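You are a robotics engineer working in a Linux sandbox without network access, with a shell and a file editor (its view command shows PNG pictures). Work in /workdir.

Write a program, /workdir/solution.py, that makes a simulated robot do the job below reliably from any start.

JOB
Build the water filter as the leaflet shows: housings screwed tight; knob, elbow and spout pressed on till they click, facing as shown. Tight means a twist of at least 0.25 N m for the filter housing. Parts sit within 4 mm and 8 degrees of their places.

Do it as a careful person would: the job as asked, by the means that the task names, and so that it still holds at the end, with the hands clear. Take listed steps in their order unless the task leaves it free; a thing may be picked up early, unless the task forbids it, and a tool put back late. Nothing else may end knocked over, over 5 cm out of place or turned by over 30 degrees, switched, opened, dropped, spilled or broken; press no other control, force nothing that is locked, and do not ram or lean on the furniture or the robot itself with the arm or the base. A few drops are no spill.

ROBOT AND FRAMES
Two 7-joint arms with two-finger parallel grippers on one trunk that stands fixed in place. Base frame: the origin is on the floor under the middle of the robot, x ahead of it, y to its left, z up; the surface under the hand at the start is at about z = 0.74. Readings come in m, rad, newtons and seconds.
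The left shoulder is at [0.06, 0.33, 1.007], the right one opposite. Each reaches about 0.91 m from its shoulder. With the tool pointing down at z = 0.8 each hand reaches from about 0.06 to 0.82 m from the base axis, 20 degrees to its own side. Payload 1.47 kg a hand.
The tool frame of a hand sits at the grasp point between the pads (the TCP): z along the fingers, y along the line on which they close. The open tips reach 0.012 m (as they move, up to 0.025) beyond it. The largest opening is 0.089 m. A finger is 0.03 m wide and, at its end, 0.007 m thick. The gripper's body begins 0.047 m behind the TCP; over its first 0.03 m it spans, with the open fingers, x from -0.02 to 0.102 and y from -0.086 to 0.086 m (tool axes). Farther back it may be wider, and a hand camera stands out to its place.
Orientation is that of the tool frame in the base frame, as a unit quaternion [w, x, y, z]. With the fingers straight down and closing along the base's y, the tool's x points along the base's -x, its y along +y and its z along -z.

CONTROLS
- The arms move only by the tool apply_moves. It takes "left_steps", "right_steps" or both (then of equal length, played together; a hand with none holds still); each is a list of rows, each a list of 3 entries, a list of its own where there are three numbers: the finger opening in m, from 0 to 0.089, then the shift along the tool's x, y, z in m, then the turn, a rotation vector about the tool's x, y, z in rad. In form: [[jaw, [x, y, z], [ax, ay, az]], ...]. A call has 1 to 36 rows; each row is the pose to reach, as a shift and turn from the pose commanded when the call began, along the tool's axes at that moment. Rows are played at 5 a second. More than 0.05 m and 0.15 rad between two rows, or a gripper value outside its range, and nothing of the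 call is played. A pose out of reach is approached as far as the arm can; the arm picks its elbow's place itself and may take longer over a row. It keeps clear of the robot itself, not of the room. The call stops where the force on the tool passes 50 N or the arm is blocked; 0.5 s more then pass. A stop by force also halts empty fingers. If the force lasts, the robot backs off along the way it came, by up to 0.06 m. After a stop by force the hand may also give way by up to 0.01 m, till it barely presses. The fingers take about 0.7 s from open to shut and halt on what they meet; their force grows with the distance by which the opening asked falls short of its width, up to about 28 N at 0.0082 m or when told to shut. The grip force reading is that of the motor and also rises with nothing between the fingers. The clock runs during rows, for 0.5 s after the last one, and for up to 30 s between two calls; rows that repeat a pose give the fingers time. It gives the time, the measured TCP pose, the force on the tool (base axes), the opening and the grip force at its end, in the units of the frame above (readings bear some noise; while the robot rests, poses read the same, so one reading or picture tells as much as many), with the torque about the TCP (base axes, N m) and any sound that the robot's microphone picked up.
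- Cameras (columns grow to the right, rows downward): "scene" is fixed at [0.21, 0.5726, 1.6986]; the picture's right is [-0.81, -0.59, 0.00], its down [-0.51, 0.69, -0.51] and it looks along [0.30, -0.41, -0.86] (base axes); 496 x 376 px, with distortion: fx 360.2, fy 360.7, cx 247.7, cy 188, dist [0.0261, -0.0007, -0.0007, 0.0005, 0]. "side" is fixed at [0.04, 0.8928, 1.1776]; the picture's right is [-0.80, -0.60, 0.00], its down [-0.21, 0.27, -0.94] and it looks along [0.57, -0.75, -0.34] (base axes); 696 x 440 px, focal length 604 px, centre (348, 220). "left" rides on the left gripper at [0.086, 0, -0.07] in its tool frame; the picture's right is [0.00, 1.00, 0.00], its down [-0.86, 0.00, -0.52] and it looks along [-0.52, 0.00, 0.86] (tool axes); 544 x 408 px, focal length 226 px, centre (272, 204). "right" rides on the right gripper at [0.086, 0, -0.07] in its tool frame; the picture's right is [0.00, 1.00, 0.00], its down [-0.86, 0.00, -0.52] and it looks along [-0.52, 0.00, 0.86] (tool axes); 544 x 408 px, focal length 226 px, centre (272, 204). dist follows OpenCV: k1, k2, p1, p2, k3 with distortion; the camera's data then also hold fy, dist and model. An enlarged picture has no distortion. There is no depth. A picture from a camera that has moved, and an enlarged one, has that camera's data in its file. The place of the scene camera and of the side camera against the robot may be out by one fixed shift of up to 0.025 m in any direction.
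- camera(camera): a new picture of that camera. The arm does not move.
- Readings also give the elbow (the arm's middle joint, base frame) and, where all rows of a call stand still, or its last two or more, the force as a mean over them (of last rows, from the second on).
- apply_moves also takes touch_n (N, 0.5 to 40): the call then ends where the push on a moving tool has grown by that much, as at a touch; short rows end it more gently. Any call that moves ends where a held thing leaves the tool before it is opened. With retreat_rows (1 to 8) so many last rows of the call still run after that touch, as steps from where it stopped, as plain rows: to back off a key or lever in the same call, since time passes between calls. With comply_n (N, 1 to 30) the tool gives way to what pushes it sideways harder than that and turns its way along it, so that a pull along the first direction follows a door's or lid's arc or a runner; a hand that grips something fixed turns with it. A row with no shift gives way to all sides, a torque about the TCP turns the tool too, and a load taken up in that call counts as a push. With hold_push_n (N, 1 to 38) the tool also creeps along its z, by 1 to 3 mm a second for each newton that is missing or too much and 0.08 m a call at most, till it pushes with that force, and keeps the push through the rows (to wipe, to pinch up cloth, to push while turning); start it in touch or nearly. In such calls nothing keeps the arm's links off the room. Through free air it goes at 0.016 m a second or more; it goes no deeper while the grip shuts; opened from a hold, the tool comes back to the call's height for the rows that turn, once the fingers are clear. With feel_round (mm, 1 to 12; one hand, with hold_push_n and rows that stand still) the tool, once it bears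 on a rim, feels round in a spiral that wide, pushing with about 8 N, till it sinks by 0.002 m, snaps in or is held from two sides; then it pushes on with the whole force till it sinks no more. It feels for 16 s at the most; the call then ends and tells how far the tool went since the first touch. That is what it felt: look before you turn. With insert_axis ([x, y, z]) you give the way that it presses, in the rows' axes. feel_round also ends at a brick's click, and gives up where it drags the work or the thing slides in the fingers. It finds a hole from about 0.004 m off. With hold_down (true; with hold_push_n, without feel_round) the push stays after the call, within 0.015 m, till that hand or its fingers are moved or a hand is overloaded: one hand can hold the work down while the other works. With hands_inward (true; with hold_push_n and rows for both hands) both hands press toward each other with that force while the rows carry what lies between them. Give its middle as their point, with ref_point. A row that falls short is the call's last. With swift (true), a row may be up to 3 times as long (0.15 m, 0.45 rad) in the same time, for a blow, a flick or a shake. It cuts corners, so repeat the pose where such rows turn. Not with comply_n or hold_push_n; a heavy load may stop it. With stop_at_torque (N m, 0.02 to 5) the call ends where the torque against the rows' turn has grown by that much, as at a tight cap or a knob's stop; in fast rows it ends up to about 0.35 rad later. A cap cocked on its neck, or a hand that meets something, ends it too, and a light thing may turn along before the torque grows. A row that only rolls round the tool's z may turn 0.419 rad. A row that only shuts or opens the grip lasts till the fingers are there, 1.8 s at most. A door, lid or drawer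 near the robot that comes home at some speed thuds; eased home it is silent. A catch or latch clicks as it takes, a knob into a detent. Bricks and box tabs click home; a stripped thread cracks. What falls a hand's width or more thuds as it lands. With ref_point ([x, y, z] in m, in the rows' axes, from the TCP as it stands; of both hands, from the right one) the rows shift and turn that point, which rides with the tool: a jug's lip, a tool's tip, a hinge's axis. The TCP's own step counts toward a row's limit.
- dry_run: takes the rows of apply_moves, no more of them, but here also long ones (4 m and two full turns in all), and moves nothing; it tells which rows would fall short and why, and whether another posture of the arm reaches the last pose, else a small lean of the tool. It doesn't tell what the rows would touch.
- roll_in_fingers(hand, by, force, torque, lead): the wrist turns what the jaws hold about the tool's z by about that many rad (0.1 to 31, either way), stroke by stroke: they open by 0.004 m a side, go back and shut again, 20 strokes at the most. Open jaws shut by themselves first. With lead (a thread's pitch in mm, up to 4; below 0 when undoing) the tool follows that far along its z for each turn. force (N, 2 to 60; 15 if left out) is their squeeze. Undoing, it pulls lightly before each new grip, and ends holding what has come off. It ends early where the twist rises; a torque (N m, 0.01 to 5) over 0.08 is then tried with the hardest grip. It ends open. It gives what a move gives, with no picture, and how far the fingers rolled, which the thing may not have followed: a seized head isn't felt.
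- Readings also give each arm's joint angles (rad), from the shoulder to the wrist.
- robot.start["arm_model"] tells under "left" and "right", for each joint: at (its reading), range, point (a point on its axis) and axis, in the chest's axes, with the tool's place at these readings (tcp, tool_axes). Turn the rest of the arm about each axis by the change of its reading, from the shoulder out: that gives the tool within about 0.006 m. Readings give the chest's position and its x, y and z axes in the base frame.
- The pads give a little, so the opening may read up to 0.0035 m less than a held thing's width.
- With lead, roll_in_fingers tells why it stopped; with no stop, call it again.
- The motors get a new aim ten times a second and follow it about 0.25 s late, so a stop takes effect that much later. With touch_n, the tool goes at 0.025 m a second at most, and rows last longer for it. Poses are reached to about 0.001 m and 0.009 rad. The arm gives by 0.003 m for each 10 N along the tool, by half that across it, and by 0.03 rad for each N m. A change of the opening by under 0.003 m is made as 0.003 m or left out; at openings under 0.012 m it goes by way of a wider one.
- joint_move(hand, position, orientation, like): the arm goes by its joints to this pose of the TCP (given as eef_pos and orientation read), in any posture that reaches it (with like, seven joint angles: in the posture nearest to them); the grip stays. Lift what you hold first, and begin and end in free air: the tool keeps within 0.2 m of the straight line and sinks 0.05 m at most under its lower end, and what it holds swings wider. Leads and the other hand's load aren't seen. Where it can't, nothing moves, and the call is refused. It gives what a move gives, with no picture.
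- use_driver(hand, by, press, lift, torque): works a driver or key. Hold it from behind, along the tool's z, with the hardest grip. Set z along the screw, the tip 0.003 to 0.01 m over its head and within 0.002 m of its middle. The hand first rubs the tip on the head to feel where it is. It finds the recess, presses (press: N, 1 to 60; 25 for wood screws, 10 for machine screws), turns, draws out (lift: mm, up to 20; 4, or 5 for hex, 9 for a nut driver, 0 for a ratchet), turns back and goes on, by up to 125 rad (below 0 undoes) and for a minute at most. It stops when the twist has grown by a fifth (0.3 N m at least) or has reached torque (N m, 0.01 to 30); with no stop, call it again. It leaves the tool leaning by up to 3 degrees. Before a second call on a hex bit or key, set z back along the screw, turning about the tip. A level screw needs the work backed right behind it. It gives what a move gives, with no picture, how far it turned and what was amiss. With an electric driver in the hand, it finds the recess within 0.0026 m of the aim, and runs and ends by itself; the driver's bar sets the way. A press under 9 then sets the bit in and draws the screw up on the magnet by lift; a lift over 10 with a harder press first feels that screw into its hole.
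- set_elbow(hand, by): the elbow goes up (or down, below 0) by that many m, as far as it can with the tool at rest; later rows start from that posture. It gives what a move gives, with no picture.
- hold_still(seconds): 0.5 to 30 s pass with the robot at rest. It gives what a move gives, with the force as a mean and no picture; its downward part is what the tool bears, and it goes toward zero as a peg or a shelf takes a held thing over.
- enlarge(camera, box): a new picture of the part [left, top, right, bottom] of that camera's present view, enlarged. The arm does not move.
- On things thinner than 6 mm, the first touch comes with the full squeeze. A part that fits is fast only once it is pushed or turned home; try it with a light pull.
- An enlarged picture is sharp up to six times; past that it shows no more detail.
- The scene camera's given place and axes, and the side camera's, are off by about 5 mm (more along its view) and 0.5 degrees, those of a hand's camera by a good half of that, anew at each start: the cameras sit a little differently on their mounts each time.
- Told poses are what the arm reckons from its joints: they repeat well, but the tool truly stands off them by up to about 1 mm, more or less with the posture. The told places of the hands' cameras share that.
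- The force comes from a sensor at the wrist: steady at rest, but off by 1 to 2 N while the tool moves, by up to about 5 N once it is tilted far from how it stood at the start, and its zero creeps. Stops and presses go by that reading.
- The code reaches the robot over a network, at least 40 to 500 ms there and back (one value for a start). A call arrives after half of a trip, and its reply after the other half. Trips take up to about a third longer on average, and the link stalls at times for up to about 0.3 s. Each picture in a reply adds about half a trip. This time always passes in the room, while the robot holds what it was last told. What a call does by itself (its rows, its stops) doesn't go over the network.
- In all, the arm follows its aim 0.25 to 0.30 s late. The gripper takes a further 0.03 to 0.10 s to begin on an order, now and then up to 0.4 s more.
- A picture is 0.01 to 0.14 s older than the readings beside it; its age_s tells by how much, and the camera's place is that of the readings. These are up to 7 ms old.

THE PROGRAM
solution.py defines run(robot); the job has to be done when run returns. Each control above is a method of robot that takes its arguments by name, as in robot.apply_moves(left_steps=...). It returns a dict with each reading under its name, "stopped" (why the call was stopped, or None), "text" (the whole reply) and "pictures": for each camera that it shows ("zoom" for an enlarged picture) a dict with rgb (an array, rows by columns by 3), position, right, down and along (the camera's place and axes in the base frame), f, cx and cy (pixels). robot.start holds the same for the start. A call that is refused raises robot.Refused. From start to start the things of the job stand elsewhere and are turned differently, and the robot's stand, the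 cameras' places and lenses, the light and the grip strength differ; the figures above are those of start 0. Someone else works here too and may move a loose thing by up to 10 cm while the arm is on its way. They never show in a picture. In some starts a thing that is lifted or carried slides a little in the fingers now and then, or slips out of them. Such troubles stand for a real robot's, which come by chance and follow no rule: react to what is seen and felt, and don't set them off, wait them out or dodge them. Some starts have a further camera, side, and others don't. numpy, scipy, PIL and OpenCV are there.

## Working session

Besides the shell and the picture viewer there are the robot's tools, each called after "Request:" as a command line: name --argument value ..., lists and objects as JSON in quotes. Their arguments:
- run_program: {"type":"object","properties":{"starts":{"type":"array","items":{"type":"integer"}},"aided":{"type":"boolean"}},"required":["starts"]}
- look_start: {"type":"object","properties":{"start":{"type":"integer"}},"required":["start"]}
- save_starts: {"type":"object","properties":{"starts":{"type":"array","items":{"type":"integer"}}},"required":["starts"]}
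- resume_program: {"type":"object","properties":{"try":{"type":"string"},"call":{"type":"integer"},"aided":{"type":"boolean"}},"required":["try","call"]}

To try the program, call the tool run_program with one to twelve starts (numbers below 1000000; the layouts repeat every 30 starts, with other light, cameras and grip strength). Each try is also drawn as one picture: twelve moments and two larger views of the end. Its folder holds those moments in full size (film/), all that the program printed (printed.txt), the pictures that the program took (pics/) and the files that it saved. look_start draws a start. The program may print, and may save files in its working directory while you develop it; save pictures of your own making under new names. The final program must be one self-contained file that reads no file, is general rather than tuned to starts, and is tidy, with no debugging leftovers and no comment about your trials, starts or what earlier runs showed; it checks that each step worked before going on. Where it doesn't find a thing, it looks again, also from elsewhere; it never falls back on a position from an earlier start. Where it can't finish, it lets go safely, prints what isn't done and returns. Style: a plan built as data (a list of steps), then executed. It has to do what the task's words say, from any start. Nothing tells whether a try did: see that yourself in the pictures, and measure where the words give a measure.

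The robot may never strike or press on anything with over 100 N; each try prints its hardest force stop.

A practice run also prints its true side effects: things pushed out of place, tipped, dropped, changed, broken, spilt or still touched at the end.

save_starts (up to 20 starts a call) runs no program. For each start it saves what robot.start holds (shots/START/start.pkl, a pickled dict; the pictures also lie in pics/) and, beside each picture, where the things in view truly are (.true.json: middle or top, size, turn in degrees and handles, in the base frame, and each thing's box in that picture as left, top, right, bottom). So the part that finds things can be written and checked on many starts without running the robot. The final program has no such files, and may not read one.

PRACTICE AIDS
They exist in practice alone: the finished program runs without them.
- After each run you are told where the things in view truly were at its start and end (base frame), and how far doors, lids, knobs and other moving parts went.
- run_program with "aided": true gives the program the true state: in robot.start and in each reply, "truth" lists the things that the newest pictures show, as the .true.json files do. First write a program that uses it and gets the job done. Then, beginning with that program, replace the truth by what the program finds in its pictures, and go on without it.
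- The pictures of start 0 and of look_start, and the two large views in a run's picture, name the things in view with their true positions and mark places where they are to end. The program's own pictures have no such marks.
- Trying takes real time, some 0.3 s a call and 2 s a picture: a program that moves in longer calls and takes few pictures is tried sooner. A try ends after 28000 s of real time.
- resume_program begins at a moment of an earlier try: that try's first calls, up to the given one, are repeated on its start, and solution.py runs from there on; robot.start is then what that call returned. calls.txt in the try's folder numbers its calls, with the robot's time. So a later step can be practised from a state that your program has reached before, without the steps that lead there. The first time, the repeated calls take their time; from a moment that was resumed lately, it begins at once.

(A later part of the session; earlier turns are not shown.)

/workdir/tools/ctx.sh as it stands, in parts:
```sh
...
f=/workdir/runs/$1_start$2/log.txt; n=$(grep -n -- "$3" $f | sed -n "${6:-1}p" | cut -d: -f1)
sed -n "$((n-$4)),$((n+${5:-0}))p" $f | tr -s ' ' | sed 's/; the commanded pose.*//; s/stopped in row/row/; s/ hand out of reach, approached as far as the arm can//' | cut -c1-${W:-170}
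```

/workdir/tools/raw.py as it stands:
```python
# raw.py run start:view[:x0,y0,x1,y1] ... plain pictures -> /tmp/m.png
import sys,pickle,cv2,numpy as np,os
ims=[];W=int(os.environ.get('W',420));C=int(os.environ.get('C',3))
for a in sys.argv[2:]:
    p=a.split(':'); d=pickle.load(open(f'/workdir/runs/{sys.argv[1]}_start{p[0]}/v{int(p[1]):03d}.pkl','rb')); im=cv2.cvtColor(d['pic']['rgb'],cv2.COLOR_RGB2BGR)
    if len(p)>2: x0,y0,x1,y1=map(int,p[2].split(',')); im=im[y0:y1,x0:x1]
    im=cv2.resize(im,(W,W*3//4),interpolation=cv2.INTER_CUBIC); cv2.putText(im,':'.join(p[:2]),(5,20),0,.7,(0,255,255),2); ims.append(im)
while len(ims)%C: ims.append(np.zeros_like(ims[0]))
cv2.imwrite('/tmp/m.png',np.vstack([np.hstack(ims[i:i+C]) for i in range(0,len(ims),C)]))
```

```bash
cd /workdir && python3 tools/raw.py 026 23:95 23:96 23:97 23:98 && cat src/50_motion.py
```

```text
# ---------------------------------------------------------------- moving

DOWNWARD = np.diag([-1.0, 1.0, -1.0, 1.0])
ROLL_LIMIT = 148 * DEG
ELBOW_UP = [-0.6, -0.5, 0.0, 2.3, 0.0, 1.35, -1.85]


def tool_pose(position, yaw):
    """Fingers straight down; at yaw 0 the camera is on the robot's side of them."""
    return pose(position) @ turn(Z, yaw) @ DOWNWARD


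def drawn_back(T, height):
    """The tool at a height over T, come half from above and half along its fingers."""
    way = Z - T[:3, 2]
    return pose(way * height / way[2]) @ T


def dot(a, b):
    return (a * b).sum(-1, keepdims=True)


class Hand:
    """One arm with its gripper and camera.

    pose is where the tool is, and aim where it was last sent: rows count from the aim.
    """

    def __init__(self, robot, side):
        self.robot, self.side = robot, side
        self.sign = 1 if side == "left" else -1
        self.model = robot.start["arm_model"][side]
        self.chest = pose(robot.start["chest position"], np.transpose(robot.start["chest axes"]))
        self.shoulder, self.home = carry(self.chest, self.model["point"][0]), self.tool_at(ELBOW_UP)
        self.offset, self.lens_error, self.wood = np.eye(4), np.eye(4), None
        self.held, self.hold, self.grip = None, None, None
        self.shunned, self.clicked, self.slipped = [], False, False
        self.read(robot.start)
        self.aim, self.jaw, self.free_force = self.pose, min(self.opening, WIDEST), self.force

    def read(self, reply):
        if self.side + "_eef_pos" in reply:
            axes = Rotation.from_quat(np.roll(reply[self.side + "_orientation"], -1)).as_matrix()
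            self.pose = self.offset @ pose(reply[self.side + "_eef_pos"], axes)
            self.opening = reply[self.side + "_grip_width"]
            self.force = np.array(reply[self.side + "_wrist_force"])
            self.joints, self.elbow = reply[self.side + "_joint angles"], reply[self.side + "_elbow"]
        if "held thing left the tool" in str(reply["stopped"]):
            self.slipped = True
        self.clicked = (self.clicked or "heard: snap" in reply["text"]) and "heard: pop" not in reply["text"]
        if self.held:
            self.held.pose = self.pose @ self.hold
        return reply

    def correct_by(self, offset):
        """Shift this arm's reckoning, so that both arms agree on where things are."""
        self.pose, self.aim, self.offset = offset @ self.pose, offset @ self.aim, offset @ self.offset

    def posture(self, T):
        """The wrist's middle as seen from the shoulder, its way outward, and the last joint's roll."""
        x, z = T[..., :3, 0], T[..., :3, 2]
        flange = T[..., :3, 3] - WRIST_BACK * z - self.shoulder
        outward = unit(flange - z * dot(flange, z))
        roll = np.arctan2(dot(np.cross(outward, x), z), dot(outward, x))[..., 0]
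        return flange - WRIST_ASIDE * outward, outward, roll

    def with_roll(self, position, z, roll):
        outward = self.posture(frame(position, z, (0.3, 0.5, 0.8)))[1]
        return frame(position, z, outward) @ turn(Z, roll)

    def stretch(self, T):
        return np.linalg.norm(self.posture(T)[0], axis=-1) / (UPPER_ARM + FOREARM)

    def strain(self, T):
        """How awkward poses are for the arm; infinite where they are out of reach."""
        wrist, _, roll = self.posture(T)
        stretch, near = self.stretch(T), np.hypot(wrist[..., 0], wrist[..., 1])
        across = np.linalg.norm(wrist + 2 * self.shoulder[1] * Y, axis=-1)
        cost = (3 * ramp(stretch, 0.9, 0.975) ** 2 + 8 * ramp(stretch, 0.42, 0.26) ** 2 + 2 * ramp(near, 0.22, 0.13)
                + 4 * ramp(across, 0.45, 0.27) ** 2 + ramp(abs(roll), 2.0, ROLL_LIMIT))
        for failed in self.shunned:
            alike = np.abs(T - failed)
            cost = cost + 6 * ((alike[..., :3].max((-1, -2)) < 0.4) & (alike[..., :2, 3].max(-1) < 0.04))
        beyond = (stretch > 0.975) | (near < 0.13) | (across < 0.27) | (wrist[..., 0] < 0.06) | (abs(roll) > ROLL_LIMIT)
        return np.where(beyond, np.inf, cost)

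    def twisted(self, limit):
        """Whether the elbow or the wrist has drifted from its usual way by more than the limit (rad)."""
        return abs(self.joints[2]) > limit or abs(self.joints[4]) > 2 * limit or self.joints[5] < 0.2

    def between(self, A, B, step=0.048, swing=0.145):
        """Poses from A to B, B included, that never roll the wrist through its stop."""
        first, last = self.posture(A)[2], self.posture(B)[2]
        if A is self.aim:
            first = wrapped(first + self.sign * self.joints[6]) - self.sign * self.joints[6]
        axis, lean = unit(np.cross(A[:3, 2], B[:3, 2])), angle_between(A[:3, 2], B[:3, 2])
        count = max(1, int(np.ceil(distance(A, B) / step)))
        while True:
            poses = [self.with_roll(A[:3, 3] + s * (B[:3, 3] - A[:3, 3]),
                                    carry(turn(axis, s * lean), A[:3, 2]), first + s * (last - first))
                     for s in np.arange(1, count + 1) / count]
            worst = max(np.linalg.norm(rotation_vector(P, Q)) for P, Q in zip([A] + poses, poses))
            if worst <= swing or count > 80:
                return poses
            count = max(count + 1, int(count * min(worst / swing, 2)))

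    def steps(self, poses):
        back = inverse(self.aim)
        rows = [[self.jaw, (back @ T)[:3, 3].tolist(), rotation_vector(self.aim, T).tolist()] for T in poses]
        return {self.side + "_steps": rows}

    def first_miss(self, stops):
        """Try a way without moving; gives the number of the first stop that the arm would not get to, or None."""
        legs = [self.between(A, B, 0.15, 0.7) for A, B in zip([self.aim] + stops, stops)]
        try:
            short = re.search(r"fall short: row (\d+)", self.robot.dry_run(**self.steps(sum(legs, [])[:36]))["text"])
        except self.robot.Refused:
            return None
        return short and int(np.searchsorted(np.cumsum([len(leg) for leg in legs]), int(short[1])))

    def play(self, poses, **options):
        """Go through the poses, in as many calls as they need; gives why it stopped, or None."""
        while poses:
            count = 1
            while count < min(len(poses), 36) and np.linalg.norm(rotation_vector(self.aim, poses[count])) < 2.9:
                count += 1
            reply = self.read(self.robot.apply_moves(**self.steps(poses[:count]), **options))
            astray = (reply["stopped"] or "out of reach" in reply["text"] or "hold_push_n" in options
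                      or (distance(self.pose, poses[count - 1]) > 6 * MM and np.linalg.norm(self.force) < 6))
            self.aim = self.pose if astray else poses[count - 1]
            if reply["stopped"]:
                return reply["stopped"]
            poses = poses[count:]
            if astray and poses:
                poses = self.between(self.aim, poses[0]) + poses[1:]
        return None

    def go(self, T, step=0.048, rest=0, **options):
        return self.play(self.between(self.aim, T, step) + [T] * rest, **options)

    def go_exactly(self, T, **options):
        """Go to a pose, let the arm settle and correct what is left over."""
        for _ in range(3):
            if self.go(T, 0.02, rest=3, **options):
                raise Trouble(f"the {self.side} hand met something")
            if distance(self.pose, T) < 0.6 * MM and np.linalg.norm(rotation_vector(self.pose, T)) < 0.008:
                return
            self.aim = self.pose
        if distance(self.pose, T) > 2.5 * MM:
            self.shunned.append(T)
            raise Trouble(f"the {self.side} hand cannot reach its place")

    def push(self):
        """The force on the tool, beyond what it bore in free air."""
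        return self.force - self.free_force

    def give_way(self, down=0.0):
        """Yield a little to the sideways force, while going down (m)."""
        return self.go(pose(self.push() * (0.2 * MM, 0.2 * MM, 0) - down * Z) @ self.aim)

    def set_jaw(self, opening):
        self.jaw = float(np.clip(opening, 0, WIDEST))
        self.play([self.aim])

    def lift_elbow(self):
        self.read(self.robot.set_elbow(hand=self.side, by=0.3))
        self.aim = self.pose

    def tool_at(self, joints):
        """Where these joint angles put the tool."""
        T = self.chest
        for angle, at, point, axis in zip(joints, self.model["at"], self.model["point"], self.model["axis"]):
            T = T @ pose(point) @ turn(unit(np.array(axis)), angle - at) @ pose(-np.array(point))
        return T @ frame(self.model["tcp"], self.model["tool_axes"][2], self.model["tool_axes"][0])

    def untwist(self):
        """Go home by the joints, with the elbow back over the arm; if that is refused, go by stages."""
        for stages in (1, 3, 7):
            with suppress(self.robot.Refused):
                for joints in np.linspace(self.joints, ELBOW_UP, stages + 1)[1:]:
                    T = self.tool_at(joints)
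                    orientation = np.roll(Rotation.from_matrix(T[:3, :3]).as_quat(), 1)
                    self.read(self.robot.joint_move(hand=self.side, position=np.maximum(T[:3, 3], (-1, -1, 1)).tolist(),
                                                    orientation=orientation.tolist(), like=joints.tolist()))
                break
        self.aim = self.pose

    def roll(self, angle, torque, lead):
        """Turn what stands between the fingers; gives how far they rolled and whether it went tight."""
        reply = self.read(self.robot.roll_in_fingers(hand=self.side, by=angle, force=25, torque=torque, lead=lead))
        self.aim, self.jaw = self.pose, min(self.opening, WIDEST)
        return abs(reply["fingers rolled"]), "torque asked for" in str(reply["stopped"])

    def picture(self, box):
        reply = self.read(self.robot.enlarge(camera=self.side, box=[int(round(b)) for b in box]))
        return View(self, reply["pictures"]["zoom"])

    def wide_view(self):
        return self.picture((78, 0, 466, 291))

    def view_of(self, points, margin):
        """An enlarged picture that holds the points and a margin (m) round them."""
        local = carry(inverse(self.pose @ CAMERA_MOUNT), np.atleast_2d(points))
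        scale = 226.4 / np.maximum(local[:, 2:], 0.03)
        pixels = local[:, :2] * scale + (272, 204)
        low, high = (pixels - margin * scale).min(0), (pixels + margin * scale).max(0)
        half = np.array([4, 3]) * np.clip(np.ceil(max((high - low) / (8, 6))), 12, 68)
        middle = np.rint(np.clip((low + high) / 2, half, (544, 408) - half))
        return self.picture(np.concatenate([middle - half, middle + half]))

    def viewpoint(self, point, height, turned, aside=(0, 0, 0)):
        """A pose that has the point in the picture, from as nearly overhead as the arm can."""
        outward = unit((point - self.shoulder) * (1, 1, 0))
        upright = tool_pose((0, 0, 0), heading(outward) + turned * self.sign)
        sight = carry(upright, (-np.sin(22 * DEG), 0, np.cos(22 * DEG)))
        for back in np.arange(0, 0.3, 0.02):
            way = back * outward - height * Z - aside
            T = (pose(point - way) @ turn(unit(np.cross(sight, way)), angle_between(sight, way))
                 @ upright @ pose(-CAMERA_MOUNT[:3, 3]))
            if self.stretch(T) < 0.95:
                break
        return T
```

View /tmp/m.png

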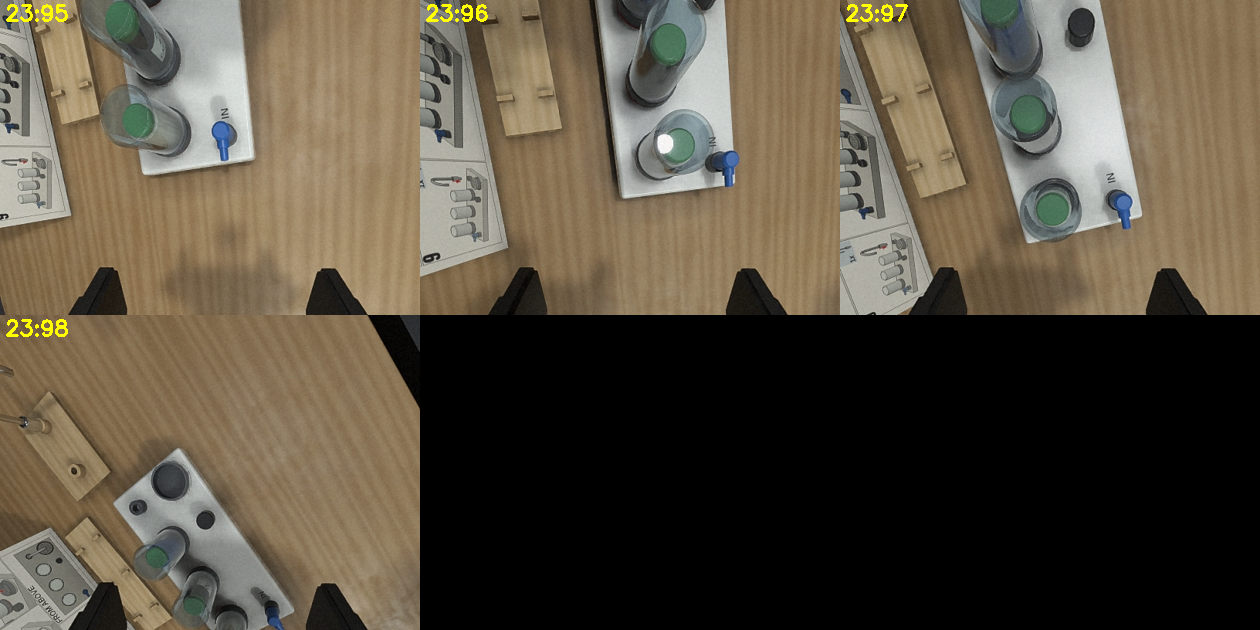

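```bash
cd /workdir && for n in 22 24; do echo == $n; awk '/TAKE.*spout/{f=1} f' runs/026_start$n/log.txt | sed 's/J3 [^E]*E[0-9.]*//; s/stopped in row//; s/; the comm.*heard/ heard/; s/; the comm.*//' | grep -v 'locate\|w88\.' | cut -c1-170 | head -75; done
```

```text
== 22
[577 1542s] TAKE [ 0.584 -0.397  0.832] spout r c6.0 g0.0 w9 p-50 [yaw59 lean50>yaw89 lean50] to [ 0.598 -0.181  0.79 ]
[579 1549s] DRYMISS right 0 [ 0.58   -0.4706  0.9286] [ 0.3845  0.6626 -0.6428]
[579 1549s] TAKE [ 0.584 -0.397  0.832] spout r c6.0 g0.0 w9 p50 [yaw-120 lean50>yaw-90 lean50] to [ 0.598 -0.181  0.79 ]
[583 1557s]   . r [ 0.5804 -0.4705  0.9294] w25.1 F [ 0.  -0.3  0.6]  
[584 1558s]   . r [ 0.5803 -0.4707  0.929 ] w25.1 F [ 0.  -0.4  0.3]  
[585 1558s] SIGHT spout 0.5396520034865419 [ 0.6128 -0.4146  0.768 ] yaw -30.6
[586 1564s]   . r [ 0.5791 -0.4701  0.9289] w25.1 F [ 0.1 -0.3  0.1]  
[587 1570s]   . r [ 0.6022 -0.4316  0.8325] w25.1 F [ 0.2 -0.3  0.3]  
[588 1571s]   . r [ 0.6032 -0.4309  0.8286] w25.1 F [ 0.  -0.5  0.3]  
[589 1573s]   . r [ 0.6032 -0.431   0.8285] w9.6 F [ 0.2 -0.6  0.3]  
[590 1576s]   . r [ 0.6032 -0.4304  0.8632] w9.6 F [ 0.3 -0.4 -0.5]  
[591 1578s]   . r [ 0.5977 -0.2003  0.8917] w9.6 F [ 0.4 -0.6 -0.5]  
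[592 1579s]   . r [ 0.5975 -0.1995  0.8917] w9.6 F [ 0.1 -0.5 -0.2]  
[593 1579s] held v92 spout True moved [-5.9  0.5  4.8] [ 0.5 -0.   0.2] 
[594 1582s]   . r [ 0.5973 -0.1996  0.8997] w9.6 F [ 0.2 -0.2 -0.3]  
[595 1584s]   . r [ 0.5974 -0.1997  0.8801] w9.6 F [ 0.2 -0.4 -0.2]  
[596 1588s]   . r [ 0.5983 -0.1999  0.8629] w9.6 F [ 1.3 -0.2  0.1]   14 (right hand): TOUCH
[596 1588s] LOWERED spout True [ 0.6 -0.2  4.2]
[597 1589s]   . r [ 0.598  -0.1999  0.863 ] w9.6 F [ 2.2 -0.9  2.4]  
[598 1590s]   . r [ 0.5981 -0.1998  0.8606] w9.6 F [ 2.4 -0.4  0.6]  
[599 1591s]   . r [ 0.5984 -0.1996  0.8594] w9.6 F [ 0.9 -0.6  0.2]  
[600 1592s]   . r [ 0.5985 -0.1995  0.858 ] w9.6 F [ 1.  -0.5  0.1]  
[601 1593s]   . r [ 0.5985 -0.1995  0.8567] w9.6 F [ 0.7 -0.7 -0.2]  
[602 1594s]   . r [ 0.5987 -0.2     0.8557] w9.6 F [ 0.8 -0.3 -0.2]  
[603 1596s]   . r [ 0.5987 -0.1999  0.8545] w9.6 F [ 0.2 -0.5 -0.3]  
[604 1596s]   . r [ 0.5982 -0.1999  0.8554] w9.6 F [ 1.8 -0.8 -0.7]  
[604 1596s] PRINT spout pressed into the o: the spout did not click
[605 1598s]   . r [ 0.5972 -0.2002  0.9   ] w9.6 F [ 0.2 -0.3 -0.4]  
[606 1600s]   . r [ 0.6025 -0.4303  0.8856] w9.6 F [ 0.2 -0.6 -0.6]  
[607 1602s]   . r [ 0.6022 -0.4312  0.877 ] w9.6 F [-0.1 -0.6 -0.4]  
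[608 1604s]   . r [ 0.6028 -0.4302  0.8774] w9.6 F [-0.1 -0.7 -0.3]  
[609 1605s]   . r [ 0.6025 -0.4311  0.8777] w9.6 F [-0.1 -0.5 -0.3]  
[610 1608s]   . r [ 0.6037 -0.431   0.8574] w9.6 F [ 0.  -0.6 -0.5]  
[611 1611s]   . r [ 0.6033 -0.4308  0.8426] w9.6 F [-0.5 -0.5 -0.2]   12 (right hand): TOUCH
[612 1613s]   . r [ 0.6034 -0.4309  0.8419] w9.6 F [ 0.4 -0.4 -0.5]   6 (right hand): TOUCH
[613 1632s]   . r [ 0.6042 -0.4315  0.8271] w9.6 F [ 0.2 -3.4  7.6]   the right tool went since the first touch: [0.0003, -0.0003, -0.001]
[613 1632s] LOWERED spout True [ 1.3 -0.7 -9.3]
[614 1634s]   . r [ 0.6041 -0.4314  0.8271] w18.5 F [ 0.2 -0.8  0.1]  
[615 1637s]   . r [ 0.5796 -0.469   0.9233] w18.5 F [ 0.1 -0.5  0. ]  
[615 1637s] SHORT [ 1.2 -2.4  3.8] [-0.63  0.31  0.06  1.94  0.96  1.16 -2.14]
[616 1639s] SHORT [ 2.1 -2.6  3.6] [-0.61 -0.11  0.03  2.22  0.56  1.07 -2.3 ]
[618 1642s] SHORT [ 1.5 -1.4  5.4] [-0.4   0.69  0.12  1.07  0.26  1.62 -1.69]
[621 1644s] doubtful v95 [('spout', [0.585, -0.399, 0.822])]
[621 1644s] claim spout 0.50 [ 0.581 -0.402  0.831] z1.0 | spout 0.50 [ 0.581 -0.402  0.831] z1.0 | spout 0.45 [ 0.581 -0.402  0.833] z1.0 | spout 0.45 [ 0.581 -0.402  0.
[624 1679s] TAKE [ 0.581 -0.402  0.831] spout r c6.0 g0.0 w9 p50 [yaw-111 lean49>yaw-90 lean50] to [ 0.598 -0.181  0.79 ]
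[625 1684s] SHORT [ 0.8 -1.3  4.2] [-0.34  0.08 -0.05  1.9   0.42  1.16 -1.64]
[626 1685s] SHORT [ 0.8 -1.7  4.3] [-0.34  0.08 -0.05  1.9   0.42  1.16 -1.64]
[628 1687s]   . r [ 0.585  -0.4726  0.9248] w25.7 F [ 0.1 -0.6  0.4]  
[628 1687s] SHORT [ 1.7 -2.2  3.9] [-0.61  0.4   0.02  1.81  0.9   1.29 -2.19]
[629 1688s]   . r [ 0.585  -0.4727  0.9249] w25.7 F [ 0.  -0.5  0.5]  
[629 1688s] SHORT [ 1.7 -2.1  3.8] [-0.61  0.4   0.02  1.81  0.9   1.29 -2.18]
[630 1688s] SIGHT spout 0.49766358386178405 [ 0.6136 -0.4157  0.768 ] yaw -22.7
[631 1694s]   . r [ 0.5871 -0.4735  0.9239] w25.7 F [ 0.  -0.8  0.2]  
[631 1694s] SHORT [ 1.3 -2.4  4.7] [-0.6   0.41  0.02  1.79  0.89  1.3  -2.16]
[632 1700s]   . r [ 0.6033 -0.4324  0.828 ] w25.7 F [ 0.  -0.6  0.1]  
[632 1700s] SHORT [ 2.4 -2.2  4.6] [-0.55  0.56  0.08  1.85  0.98  1.1  -2.28]
[633 1701s]   . r [ 0.6041 -0.4309  0.8245] w25.7 F [ 0.3 -0.8  0. ]  
[633 1701s] SHORT [ 2.3 -2.   4.1] [-0.54  0.56  0.08  1.85  0.98  1.09 -2.29]
[634 1703s]   . r [ 0.6066 -0.4327  0.8285] w25.7 F [ 0.3 -0.8  0.1]  
[635 1705s]   . r [ 0.6066 -0.4326  0.8286] w25.7 F [ 0.1 -0.7 -0.1]  
[636 1706s]   . r [ 0.6066 -0.4326  0.8285] w9.6 F [ 0.3 -0.7  0. ]  
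[637 1709s]   . r [ 0.6065 -0.4324  0.8634] w9.6 F [ 0.3 -0.8 -0.6]  
[638 1711s]   . r [ 0.5973 -0.199   0.8901] w9.6 F [ 0.1 -0.8 -0.7]  
[639 1712s]   . r [ 0.597  -0.1988  0.89  ] w9.6 F [ 0.4 -0.7 -0.5]  
[640 1712s] held v99 spout True moved [-2.4  0.1  1.7] [ 0.5  0.  -0. ] 
[641 1715s]   . r [ 0.5968 -0.1983  0.8933] w9.6 F [ 0.1 -0.8 -0.6]  
[642 1717s]   . r [ 0.598  -0.199   0.8948] w9.6 F [ 0.3 -0.5 -0.5]  
[643 1719s]   . r [ 0.5983 -0.1993  0.875 ] w9.6 F [ 0.2 -0.7 -0.6]  
[644 1723s]   . r [ 0.5982 -0.199   0.8593] w9.6 F [ 1.2 -0.9 -0.9]   13 (right hand): TOUCH
[645 1726s]   . r [ 0.5986 -0.1991  0.8508] w9.6 F [ 1.8 -0.7  0.8]   15 (right hand): TOUCH
[645 1726s] LOWERED spout True [ 1.  -0.1 -3.1]
[646 1728s]   . r [ 0.5983 -0.1994  0.8507] w9.6 F [3.2 0.2 1.3]  
[647 1729s]   . r [ 0.5986 -0.1993  0.8507] w9.6 F [ 0.4 -0.7  4. ]  
[648 1730s]   . r [ 0.5986 -0.1993  0.8506] w9.6 F [ 0.5 -1.1  5.8]  
[649 1731s]   . r [ 0.5991 -0.1993  0.8505] w9.6 F [-0.8 -1.2  7.6]  
== 24
[612 1672s] TAKE [ 0.627 -0.398  0.831] spout r c7.1 g3.0 w9 p40 [yaw115 lean40>yaw89 lean39] to [ 0.6  -0.18  0.79]
[615 1697s]   . r [ 0.602  -0.4461  1.003 ] w48.0 F [-0.3 -0.7 -0.6]  
[616 1699s]   . r [ 0.6028 -0.4456  1.0031] w48.0 F [-0.2 -0.6 -0.5]  
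[618 1704s]   . r [ 0.6327 -0.3365  0.9509] w25.2 F [-0.6 -0.9 -0.4]  
[619 1705s]   . r [ 0.6326 -0.3362  0.951 ] w25.2 F [-0.8 -0.8 -0.4]  
[620 1705s] SIGHT spout 0.48083173865311696 [ 0.6574 -0.3848  0.768 ] yaw 25.2
[621 1711s]   . r [ 0.6353 -0.337   0.9512] w25.2 F [-0.6 -0.9 -0.3]  
[622 1716s]   . r [ 0.6505 -0.3698  0.8551] w25.2 F [-0.8 -0.7 -0.3]  
[623 1718s]   . r [ 0.6503 -0.3707  0.8512] w25.2 F [-0.7 -0.6  0. ]  
[624 1719s]   . r [ 0.6511 -0.3705  0.8514] w25.2 F [-0.8 -0.7 -0.3]  
[625 1720s]   . r [ 0.6514 -0.3704  0.8515] w9.6 F [-0.4 -0.7 -0.1]  
[626 1723s]   . r [ 0.6515 -0.3705  0.8865] w9.6 F [-0.8 -0.6 -2.4]  
[627 1726s]   . r [ 0.6516 -0.3706  0.8516] w9.6 F [-0.7 -0.7 -1. ]  
[628 1728s]   . r [ 0.6516 -0.3706  0.8518] w18.5 F [-0.7 -0.8 -0.2]  
[629 1731s]   . r [ 0.6365 -0.3368  0.951 ] w18.5 F [-0.6 -0.5 -0.5]  
[629 1731s] PRINT spout pressed into the o: the spout does not come free
[632 1735s] TAKE [ 0.628 -0.399  0.832] spout r c7.0 g3.0 w9 p40 [yaw115 lean39>yaw89 lean39] to [ 0.6  -0.18  0.79]
[636 1760s]   . r [ 0.6368 -0.3384  0.9522] w25.7 F [-1.  -0.8 -0.5]  
[637 1761s]   . r [ 0.6368 -0.3376  0.9519] w25.7 F [-0.8 -1.  -0.2]  
[638 1761s] SIGHT spout 0.5902559121432225 [ 0.6553 -0.3839  0.7681] yaw 24.7
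[639 1767s]   . r [ 0.6345 -0.3356  0.952 ] w25.7 F [-0.7 -0.9 -0.3]  
[640 1772s]   . r [ 0.6482 -0.3681  0.8557] w25.7 F [-0.9 -0.7 -0.1]  
[641 1774s]   . r [ 0.6497 -0.3696  0.8516] w25.7 F [-0.9 -0.6  0. ]  
[642 1775s]   . r [ 0.6482 -0.3697  0.8518] w25.7 F [-0.9 -0.9 -0.1]  
[643 1777s]   . r [ 0.6491 -0.3687  0.8517] w25.7 F [-0.8 -0.7 -0.2]  
[644 1778s]   . r [ 0.6493 -0.3687  0.852 ] w9.6 F [-0.5 -0.9  0.4]  
[645 1782s]   . r [ 0.6498 -0.3693  0.8864] w9.6 F [-0.9 -0.7 -1. ]  
[646 1784s]   . r [ 0.6017 -0.1648  0.9147] w9.6 F [-0.4 -1.1 -0.4]  
[647 1785s]   . r [ 0.6014 -0.1644  0.9147] w9.6 F [-1.1 -0.7 -0.9]  
[648 1785s] held v100 spout True moved [-7.1  0.2  8.1] [-0.2 -0.   0.3] 
[649 1787s]   . r [ 0.6014 -0.1647  0.9258] w9.6 F [-1.2 -0.7 -1. ]  
[650 1789s]   . r [ 0.6003 -0.1634  0.9263] w9.6 F [-1.1 -0.6 -1. ]  
[651 1790s]   . r [ 0.5998 -0.1645  0.9259] w9.6 F [-1.3 -0.4 -0.8]  
[652 1793s]   . r [ 0.6    -0.1647  0.9051] w9.6 F [-1.  -0.5 -0.8]  
[653 1798s]   . r [ 0.6001 -0.164   0.8747] w9.6 F [-1.6 -0.4 -0.5]  
[653 1798s] LOWERED spout False [  0.1   0.  -10.2]
[654 1800s]   . r [ 0.5999 -0.1644  0.9163] w9.6 F [-1.3 -0.6 -0.6]  
[655 1801s]   . r [ 0.5998 -0.1648  0.9251] w9.6 F [-1.3 -0.7 -1. ]  
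[656 1802s]   . r [ 0.6001 -0.1646  0.9254] w9.6 F [-1.2 -0.6 -0.8]  
[657 1802s] held v101 spout True moved [-0.1 -0.2  0.5] [ 0.  -0.  -0.5] 
[658 1804s]   . r [ 0.5999 -0.1679  0.9262] w9.6 F [-1.1 -0.4 -0.7]  
[659 1806s]   . r [ 0.599  -0.1671  0.9269] w9.6 F [-1.2 -0.5 -0.8]  
[660 1808s]   . r [ 0.6    -0.1678  0.9263] w9.6 F [-1.3 -0.4 -0.7]  
[661 1810s]   . r [ 0.5998 -0.168   0.9067] w9.6 F [-1.  -0.4 -0.6]  
[662 1814s]   . r [ 0.5996 -0.1666  0.8872] w9.6 F [-1.1 -0.1 -0.7]   15 (right hand): TOUCH
[662 1814s] LOWERED spout True [-0.   0.9  1.6]
[663 1815s]   . r [ 0.5993 -0.1669  0.8875] w9.6 F [-0.9  0.4  1.4]  
[664 1816s]   . r [ 0.5997 -0.1665  0.8861] w9.6 F [-0.3  0.4  1.9]  
[665 1818s]   . r [ 0.6002 -0.1671  0.885 ] w9.6 F [-1.3  0.  -0.9]  
[666 1820s]   . r [ 0.6002 -0.1669  0.8837] w9.6 F [-1.1 -0.3 -0.8]  
[667 1821s]   . r [ 0.5998 -0.1674  0.8825] w9.6 F [-1.   0.  -0.2]  
[668 1822s]   . r [ 0.5999 -0.167   0.8808] w9.6 F [-1.1 -0.2 -0.6]  
[669 1823s]   . r [ 0.5998 -0.1668  0.8796] w9.6 F [-0.9 -0.3 -0.7]  
[670 1824s]   . r [ 0.5999 -0.1671  0.8783] w9.6 F [-1.2 -0.5 -0.6]  
[671 1825s]   . r [ 0.5998 -0.1676  0.8792] w9.6 F [-0.8  1.2 -1. ]  
[671 1825s] PRINT spout pressed into the o: the spout did not click
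[672 1826s]   . r [ 0.5996 -0.1687  0.9009] w9.6 F [-1.  -0.6 -0.8]  
[673 1828s]   . r [ 0.648  -0.3697  0.9149] w9.6 F [-1.2 -0.6 -0.6]  
[674 1830s]   . r [ 0.6476 -0.3702  0.906 ] w9.6 F [-0.7 -0.9 -0.8]  
[675 1832s]   . r [ 0.6485 -0.3697  0.9047] w9.6 F [-0.7 -0.7 -0.5]  
[676 1833s]   . r [ 0.6481 -0.369   0.9042] w9.6 F [-0.9 -0.8 -0.5]  
[677 1835s]   . r [ 0.6475 -0.3696  0.8839] w9.6 F [-0.8 -0.7 -0.5]  
[678 1839s]   . r [ 0.6482 -0.3694  0.8679] w9.6 F [-0.5 -0.6  0.3]   13 (right hand): TOUCH
[678 1839s] LOWERED spout True [ 0.  -0.2  4.5]
[679 1840s]   . r [ 0.6481 -0.3695  0.8679] w18.5 F [-0.7 -0.8 -0.2]  
[680 1844s]   . r [ 0.6339 -0.3383  0.9603] w18.5 F [-0.6 -0.7 -0.5]  
[686 1852s] doubtful v104 [('spout', [0.625, -0.398, 0.836])]
[686 1852s] claim spout 0.50 [ 0.689 -0.489  0.749] z0.0 | spout 0.46 [ 0.689 -0.49   0.746] z0.0 | spout 0.43 [ 0.689 -0.488  0.747] z0.0 | spout 0.43 [ 0.689 -0.488  0.
[689 1885s] TAKE [ 0.689 -0.489  0.749] spout r c6.2 g0.0 w9 p-60 [yaw-129 lean29>yaw89 lean59] to [ 0.6  -0.18  0.79]
[693 1894s]   . r [ 0.6542 -0.477   0.8406] w25.2 F [-0.4 -1.1 -0.2]  
[694 1895s]   . r [ 0.6541 -0.4767  0.8402] w25.2 F [-0.2 -0.9 -0.4]  
[695 1895s] SIGHT spout 0.5641517844973957 [ 0.7033 -0.4192  0.7488] yaw 141.2
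[696 1899s]   . r [ 0.6549 -0.4778  0.8398] w25.2 F [-0.1 -1.1 -0.6]  
[697 1903s]   . r [ 0.6664 -0.4647  0.7734] w25.2 F [-0.3 -1.  -0.6]  
[698 1904s]   . r [ 0.667  -0.4635  0.7697] w25.2 F [-0.3 -1.  -0.6]  
```

```bash
cd /workdir && sed -n '/def line_up/,/def settle_in/p' src/70_handling.py; f() { sed 's/J3 [^E]*E[0-9.]*//; s/stopped in row//; s/; the comm.*heard/ heard/; s/; the comm.*//' | grep -v 'locate\|w88\.\|SHORT' | cut -c1-150; }; awk '/^\[649 /{f=1} f' runs/026_start22/log.txt | f | head -24;  echo == 28;  awk '/TAKE.*spout/{f=1} f' runs/026_start28/log.txt | f | head -75
```

```text
    def line_up(self, hand, target):
        """Hover over the target and look at it and at the held thing; gives the target's pose as seen."""
        thing, mate = hand.held, target.mate
        self.travel(hand, raised(target.pose @ inverse(hand.hold), target.depth + HOVER))
        hand.play([hand.aim])
        self.check_hold(hand)
        points = np.vstack([thing.cloud, carry(target.pose, thing.kind.cloud)])
        view = hand.view_of(points[points[:, 2] < hand.pose[2, 3] + 0.02], 0.02)
        if not self.sight_held(hand, view):
            raise Trouble(f"the {thing.kind.name} has turned in the fingers")
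        if mate is None or mate.kind is BASE:
            return target.pose
        screens = self.scene.screens([mate])
        if len(view.visible_edges(mate.pose, mate.kind, screens).points) < 25:
            return target.pose
        T, support = locate(mate.kind, mate.pose, [view], (3, 3, 0, 0, 0, 0), screens)
        if support < SEEN:
            self.miss(mate, "is not in its place")
        return pose(0.6 * (T - mate.pose)[:3, 3]) @ target.pose

    def lower(self, hand, T, depth):
        """Lower the held thing till it bears; gives whether it is in its place.

        If it bears on a rim, it gets a gentle push, and then the hand feels round for the way in.
        """
        def on_rim():
            self.check_hold(hand)
            return touched and depth and hand.pose[2, 3] - T[2, 3] > min(depth / 2, 5 * MM)

        hand.go_exactly(raised(T, depth + HOVER))
        hand.clicked, hand.free_force = False, hand.force
        touched = (hand.go(raised(T, depth + 5 * MM), 0.005, rest=3, touch_n=4)
                   or hand.go(raised(T, -10 * MM), 0.0015, touch_n=3))
        if on_rim():
            hand.go(raised(T, -10 * MM), 0.001, touch_n=7)
        if on_rim():
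            hand.play([hand.aim] * 2, hold_push_n=8, feel_round=4, insert_axis=(-hand.aim[2, :3]).tolist())
        for _ in range(4):
            if np.linalg.norm(hand.push()[:2]) > 3:
                hand.give_way()
        self.check_hold(hand)
        return touched and hand.pose[2, 3] - T[2, 3] < (max(depth - 3 * MM, 3 * MM) if depth else 12 * MM)

    def settle_in(self, hand, aimed, depth):
[649 1731s]   . r [ 0.5991 -0.1993  0.8505] w9.6 F [-0.8 -1.2  7.6]  
[650 1732s]   . r [ 0.5991 -0.1994  0.8504] w9.6 F [-0.5 -0.6 10.6]  
[651 1733s]   . r [ 0.5993 -0.1996  0.8502] w9.6 F [-0.8 -0.8 12.3]  
[652 1734s]   . r [ 0.5992 -0.1997  0.8502] w9.6 F [-0.3 -0.9 13.7]  
[653 1735s]   . r [ 0.5988 -0.1992  0.8492] w9.6 F [-0.1 -0.8 14.1]   heard: snap
[654 1737s]   . r [ 0.5987 -0.1992  0.8491] w9.6 F [ 5.1  0.8 -0.7]  
[655 1738s]   . r [ 0.5988 -0.1992  0.8491] w18.5 F [ 0.4 -0.7  0. ]  
[656 1742s]   . r [ 0.5966 -0.2466  0.9491] w18.5 F [ 0.3 -0.7 -0.2]  
[658 1744s]   . r [ 0.5599 -0.2336  1.0248] w18.5 F [ 0.1 -0.3 -0.2]  
[659 1745s]   . r [ 0.5597 -0.2335  1.0245] w18.5 F [ 0.4 -0.7 -0.2]  
[660 1745s] SIGHT spout 0.5235840604488537 [ 0.5992 -0.1806  0.789 ] yaw -5.4
[660 1745s] DONE spout pressed into the outlet
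[666 1755s] doubtful v104 []
[666 1755s] claim  LEFT []
[666 1755s] DONE last look
[666 1755s] DONE letting go
[666 1755s] DONE hands clear
[667 1759s] DONE hands clear
[667 1759s] PRINT The water filter is built.
== 28
[659 1691s] TAKE [ 0.632 -0.161  0.832] spout r c6.0 g0.0 w9 p-50 [yaw62 lean50>yaw90 lean50] to [0.601 0.02  0.79 ]
[661 1697s] DRYMISS right 0 [ 0.6314 -0.2343  0.9286] [ 0.3574  0.6776 -0.6428]
[661 1697s] TAKE [ 0.632 -0.161  0.832] spout r c6.0 g0.0 w9 p50 [yaw-117 lean50>yaw-89 lean50] to [0.601 0.02  0.79 ]
[662 1701s]   . r [ 0.6293 -0.2168  1.0033] w48.0 F [0.7 2.  0.2]  
[663 1702s]   . r [ 0.6295 -0.2156  1.002 ] w48.0 F [0.7 1.7 0.5]  
[665 1704s]   . r [ 0.6312 -0.2344  0.9275] w25.3 F [2.1 2.8 0.2]  
[666 1705s]   . r [ 0.6313 -0.2349  0.927 ] w25.3 F [1.9 2.6 0.2]  
[667 1705s] SIGHT spout 0.5428907545771737 [ 0.6634 -0.1772  0.768 ] yaw -27.8
[668 1710s]   . r [ 0.6334 -0.2354  0.9268] w25.3 F [ 2.1  2.7 -0.1]  
[669 1715s]   . r [ 0.6538 -0.1952  0.8309] w25.3 F [2.2 2.7 0. ]  
[670 1717s]   . r [ 0.6537 -0.1945  0.8266] w25.3 F [2.  2.6 0.3]  
[671 1718s]   . r [ 0.6552 -0.1938  0.8288] w25.3 F [ 2.1  2.4 -0.1]  
[672 1719s]   . r [ 0.6552 -0.1938  0.8287] w9.7 F [ 2.1  2.4 -0.1]  
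[673 1722s]   . r [ 0.6549 -0.1934  0.8639] w9.7 F [ 2.1  2.7 -0.6]  
[674 1724s]   . r [0.6021 0.0009 0.8928] w9.7 F [ 1.9  2.3 -0.1]  
[675 1724s]   . r [0.6015 0.0016 0.8928] w9.7 F [ 1.6  2.5 -0.3]  
[676 1724s] held v115 spout True moved [-4.9  0.2  3.4] [ 1.  -0.  -0.1] 
[677 1726s]   . r [0.601  0.0015 0.8991] w9.7 F [ 1.5  2.5 -0.2]  
[678 1728s]   . r [0.6012 0.0013 0.8979] w9.7 F [ 1.8  2.5 -0.2]  
[679 1729s]   . r [0.6    0.0019 0.8987] w9.7 F [ 1.8  2.4 -0.2]  
[680 1731s]   . r [0.6009 0.0016 0.8782] w9.7 F [ 1.6  2.7 -0.2]  
[681 1734s]   . r [0.601  0.0015 0.8626] w9.7 F [ 1.6  2.1 -0.3]   13 (right hand): TOUCH
[682 1738s]   . r [0.6007 0.0018 0.8506] w9.7 F [1.1 1.1 4.8]  
[682 1738s] LOWERED spout True [ 0.1  0.2 -6.7]
[683 1739s]   . r [0.6007 0.0018 0.8506] w9.7 F [0.6 0.8 6.4]  
[684 1740s]   . r [0.6008 0.0017 0.8505] w9.7 F [0.1 0.3 8.1]  
[685 1741s]   . r [0.6008 0.0016 0.8504] w9.7 F [0.7 1.2 8.8]  
[686 1741s]   . r [0.6009 0.0015 0.8504] w9.7 F [-0.3  0.3 12. ]  
[687 1742s]   . r [0.601  0.0015 0.8503] w9.7 F [-0.8  0.  13.6]  
[688 1743s]   . r [0.6008 0.0014 0.8502] w9.7 F [ 0.4  0.6 14.5]  
[689 1744s]   . r [0.6008 0.0013 0.8502] w9.7 F [ 0.2  0.5 15.7]  
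[690 1744s]   . r [0.6005 0.0008 0.8491] w9.7 F [ 0.4  1.  15.8]   heard: snap
[691 1746s]   . r [0.6006 0.0008 0.849 ] w9.7 F [0.4 0.  1.3]  
[692 1747s]   . r [0.6008 0.0019 0.849 ] w18.5 F [1.7 2.5 0.4]  
[693 1750s]   . r [ 0.5988 -0.0477  0.9486] w18.5 F [1.9 2.4 0.2]  
[695 1752s]   . r [ 0.5817 -0.0332  1.0244] w18.5 F [ 0.7  1.2 -0.2]  
[696 1752s]   . r [ 0.5814 -0.0324  1.0252] w18.5 F [0.5 1.5 0.6]  
[697 1752s] SIGHT spout 0.4679026268521049 [0.6015 0.0198 0.789 ] yaw -8.2
[697 1752s] PRINT spout pressed into the o: the spout faces the wrong way
[700 1758s] TAKE [0.568 0.025 0.853] spout r c5.6 g0.0 w9 p-50 [yaw81 lean50>yaw90 lean50] to [0.601 0.02  0.79 ]
[704 1768s]   . r [ 0.59   -0.0416  0.9642] w24.9 F [1.5 2.3 0.5]  
[705 1769s]   . r [ 0.5914 -0.0449  0.9494] w24.9 F [1.8 2.6 1. ]  
[706 1770s]   . r [ 0.5912 -0.0444  0.9496] w24.9 F [1.9 2.4 0.5]  
[707 1770s] SIGHT spout 0.5071684081062654 [0.6007 0.0202 0.789 ] yaw 0.1
[708 1775s]   . r [ 0.6011 -0.0453  0.9504] w24.9 F [1.7 2.2 0.6]  
[709 1780s]   . r [0.6007 0.0004 0.8538] w24.9 F [1.9 2.5 0.6]  
[710 1782s]   . r [0.6004 0.0023 0.8499] w24.9 F [1.6 2.3 0.6]  
[711 1783s]   . r [0.601 0.001 0.85 ] w24.9 F [1.8 2.5 0.5]  
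[712 1784s]   . r [0.6006 0.0017 0.8491] w24.9 F [1.8 2.5 0.4]  
[713 1785s]   . r [0.6009 0.0017 0.8492] w9.7 F [3.  2.7 0.5]  
[714 1788s]   . r [0.6008 0.0013 0.8835] w9.7 F [ 1.6  2.1 -0.4]   heard: pop
[715 1789s]   . r [0.6008 0.0015 0.8914] w9.7 F [ 1.8  2.2 -0.4]  
[716 1790s]   . r [0.6007 0.0016 0.891 ] w9.7 F [ 1.8  2.3 -0.4]  
[717 1790s] held v121 spout True moved [-0.8 -0.4 -0.3] [-0.1 -0.   0.8] 
[718 1792s]   . r [0.6004 0.0017 0.8906] w9.7 F [ 1.8  2.5 -0.3]  
[719 1794s]   . r [0.6008 0.0016 0.8704] w9.7 F [1.6 2.4 0.1]  
[720 1796s]   . r [0.6002 0.002  0.8632] w9.7 F [1.2 2.5 0.5]   7 (right hand): TOUCH
[721 1798s]   . r [0.5997 0.0021 0.8625] w9.7 F [0.1 1.9 1.1]   7 (right hand): TOUCH
[722 1801s]   . r [0.5991 0.0008 0.8497] w9.7 F [1.2 2.5 1.4]   2 (right hand): it sank and bears again, or is held from two sides; the com the right 
[722 1801s] LOWERED spout True [-1.5 -0.8 -0.3]
[723 1801s]   . r [0.599  0.0008 0.8496] w9.7 F [1.  1.9 2.6]  
[724 1802s]   . r [0.599  0.0007 0.8496] w9.7 F [0.5 1.8 4.5]  
[725 1803s]   . r [0.5991 0.0007 0.8495] w9.7 F [-0.1  1.4  6.1]  
[726 1804s]   . r [0.5989 0.0007 0.8495] w9.7 F [-0.1  0.9  8.6]  
[727 1804s]   . r [0.5988 0.0007 0.8494] w9.7 F [0.6 1.7 9.8]  
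[728 1805s]   . r [0.5988 0.0007 0.8494] w9.7 F [ 0.   1.4 11.1]  
[729 1806s]   . r [0.5988 0.0006 0.8493] w9.7 F [-0.5  1.  12.8]  
[730 1807s]   . r [0.5987 0.0006 0.8493] w9.7 F [ 0.1  0.6 13.7]  
[731 1808s]   . r [0.5986 0.0004 0.8492] w9.7 F [ 0.4  1.3 14.6]  
[732 1808s]   . r [0.5984 0.0002 0.8482] w9.7 F [ 0.4  1.3 15.7]   heard: snap
[733 1810s]   . r [0.5984 0.0002 0.8483] w9.7 F [2.  2.6 1.1]  
[734 1811s]   . r [0.5983 0.0002 0.8482] w18.5 F [1.7 2.6 0.4]  
[735 1814s]   . r [ 0.5987 -0.0487  0.9479] w18.5 F [2.1 2.3 0.5]  
[737 1819s]   . r [ 0.5836 -0.0338  1.0128] w18.5 F [0.5 1.8 0.4]  
[738 1820s]   . r [ 0.5812 -0.0307  1.0245] w18.5 F [0.3 1.8 0.4]  
```

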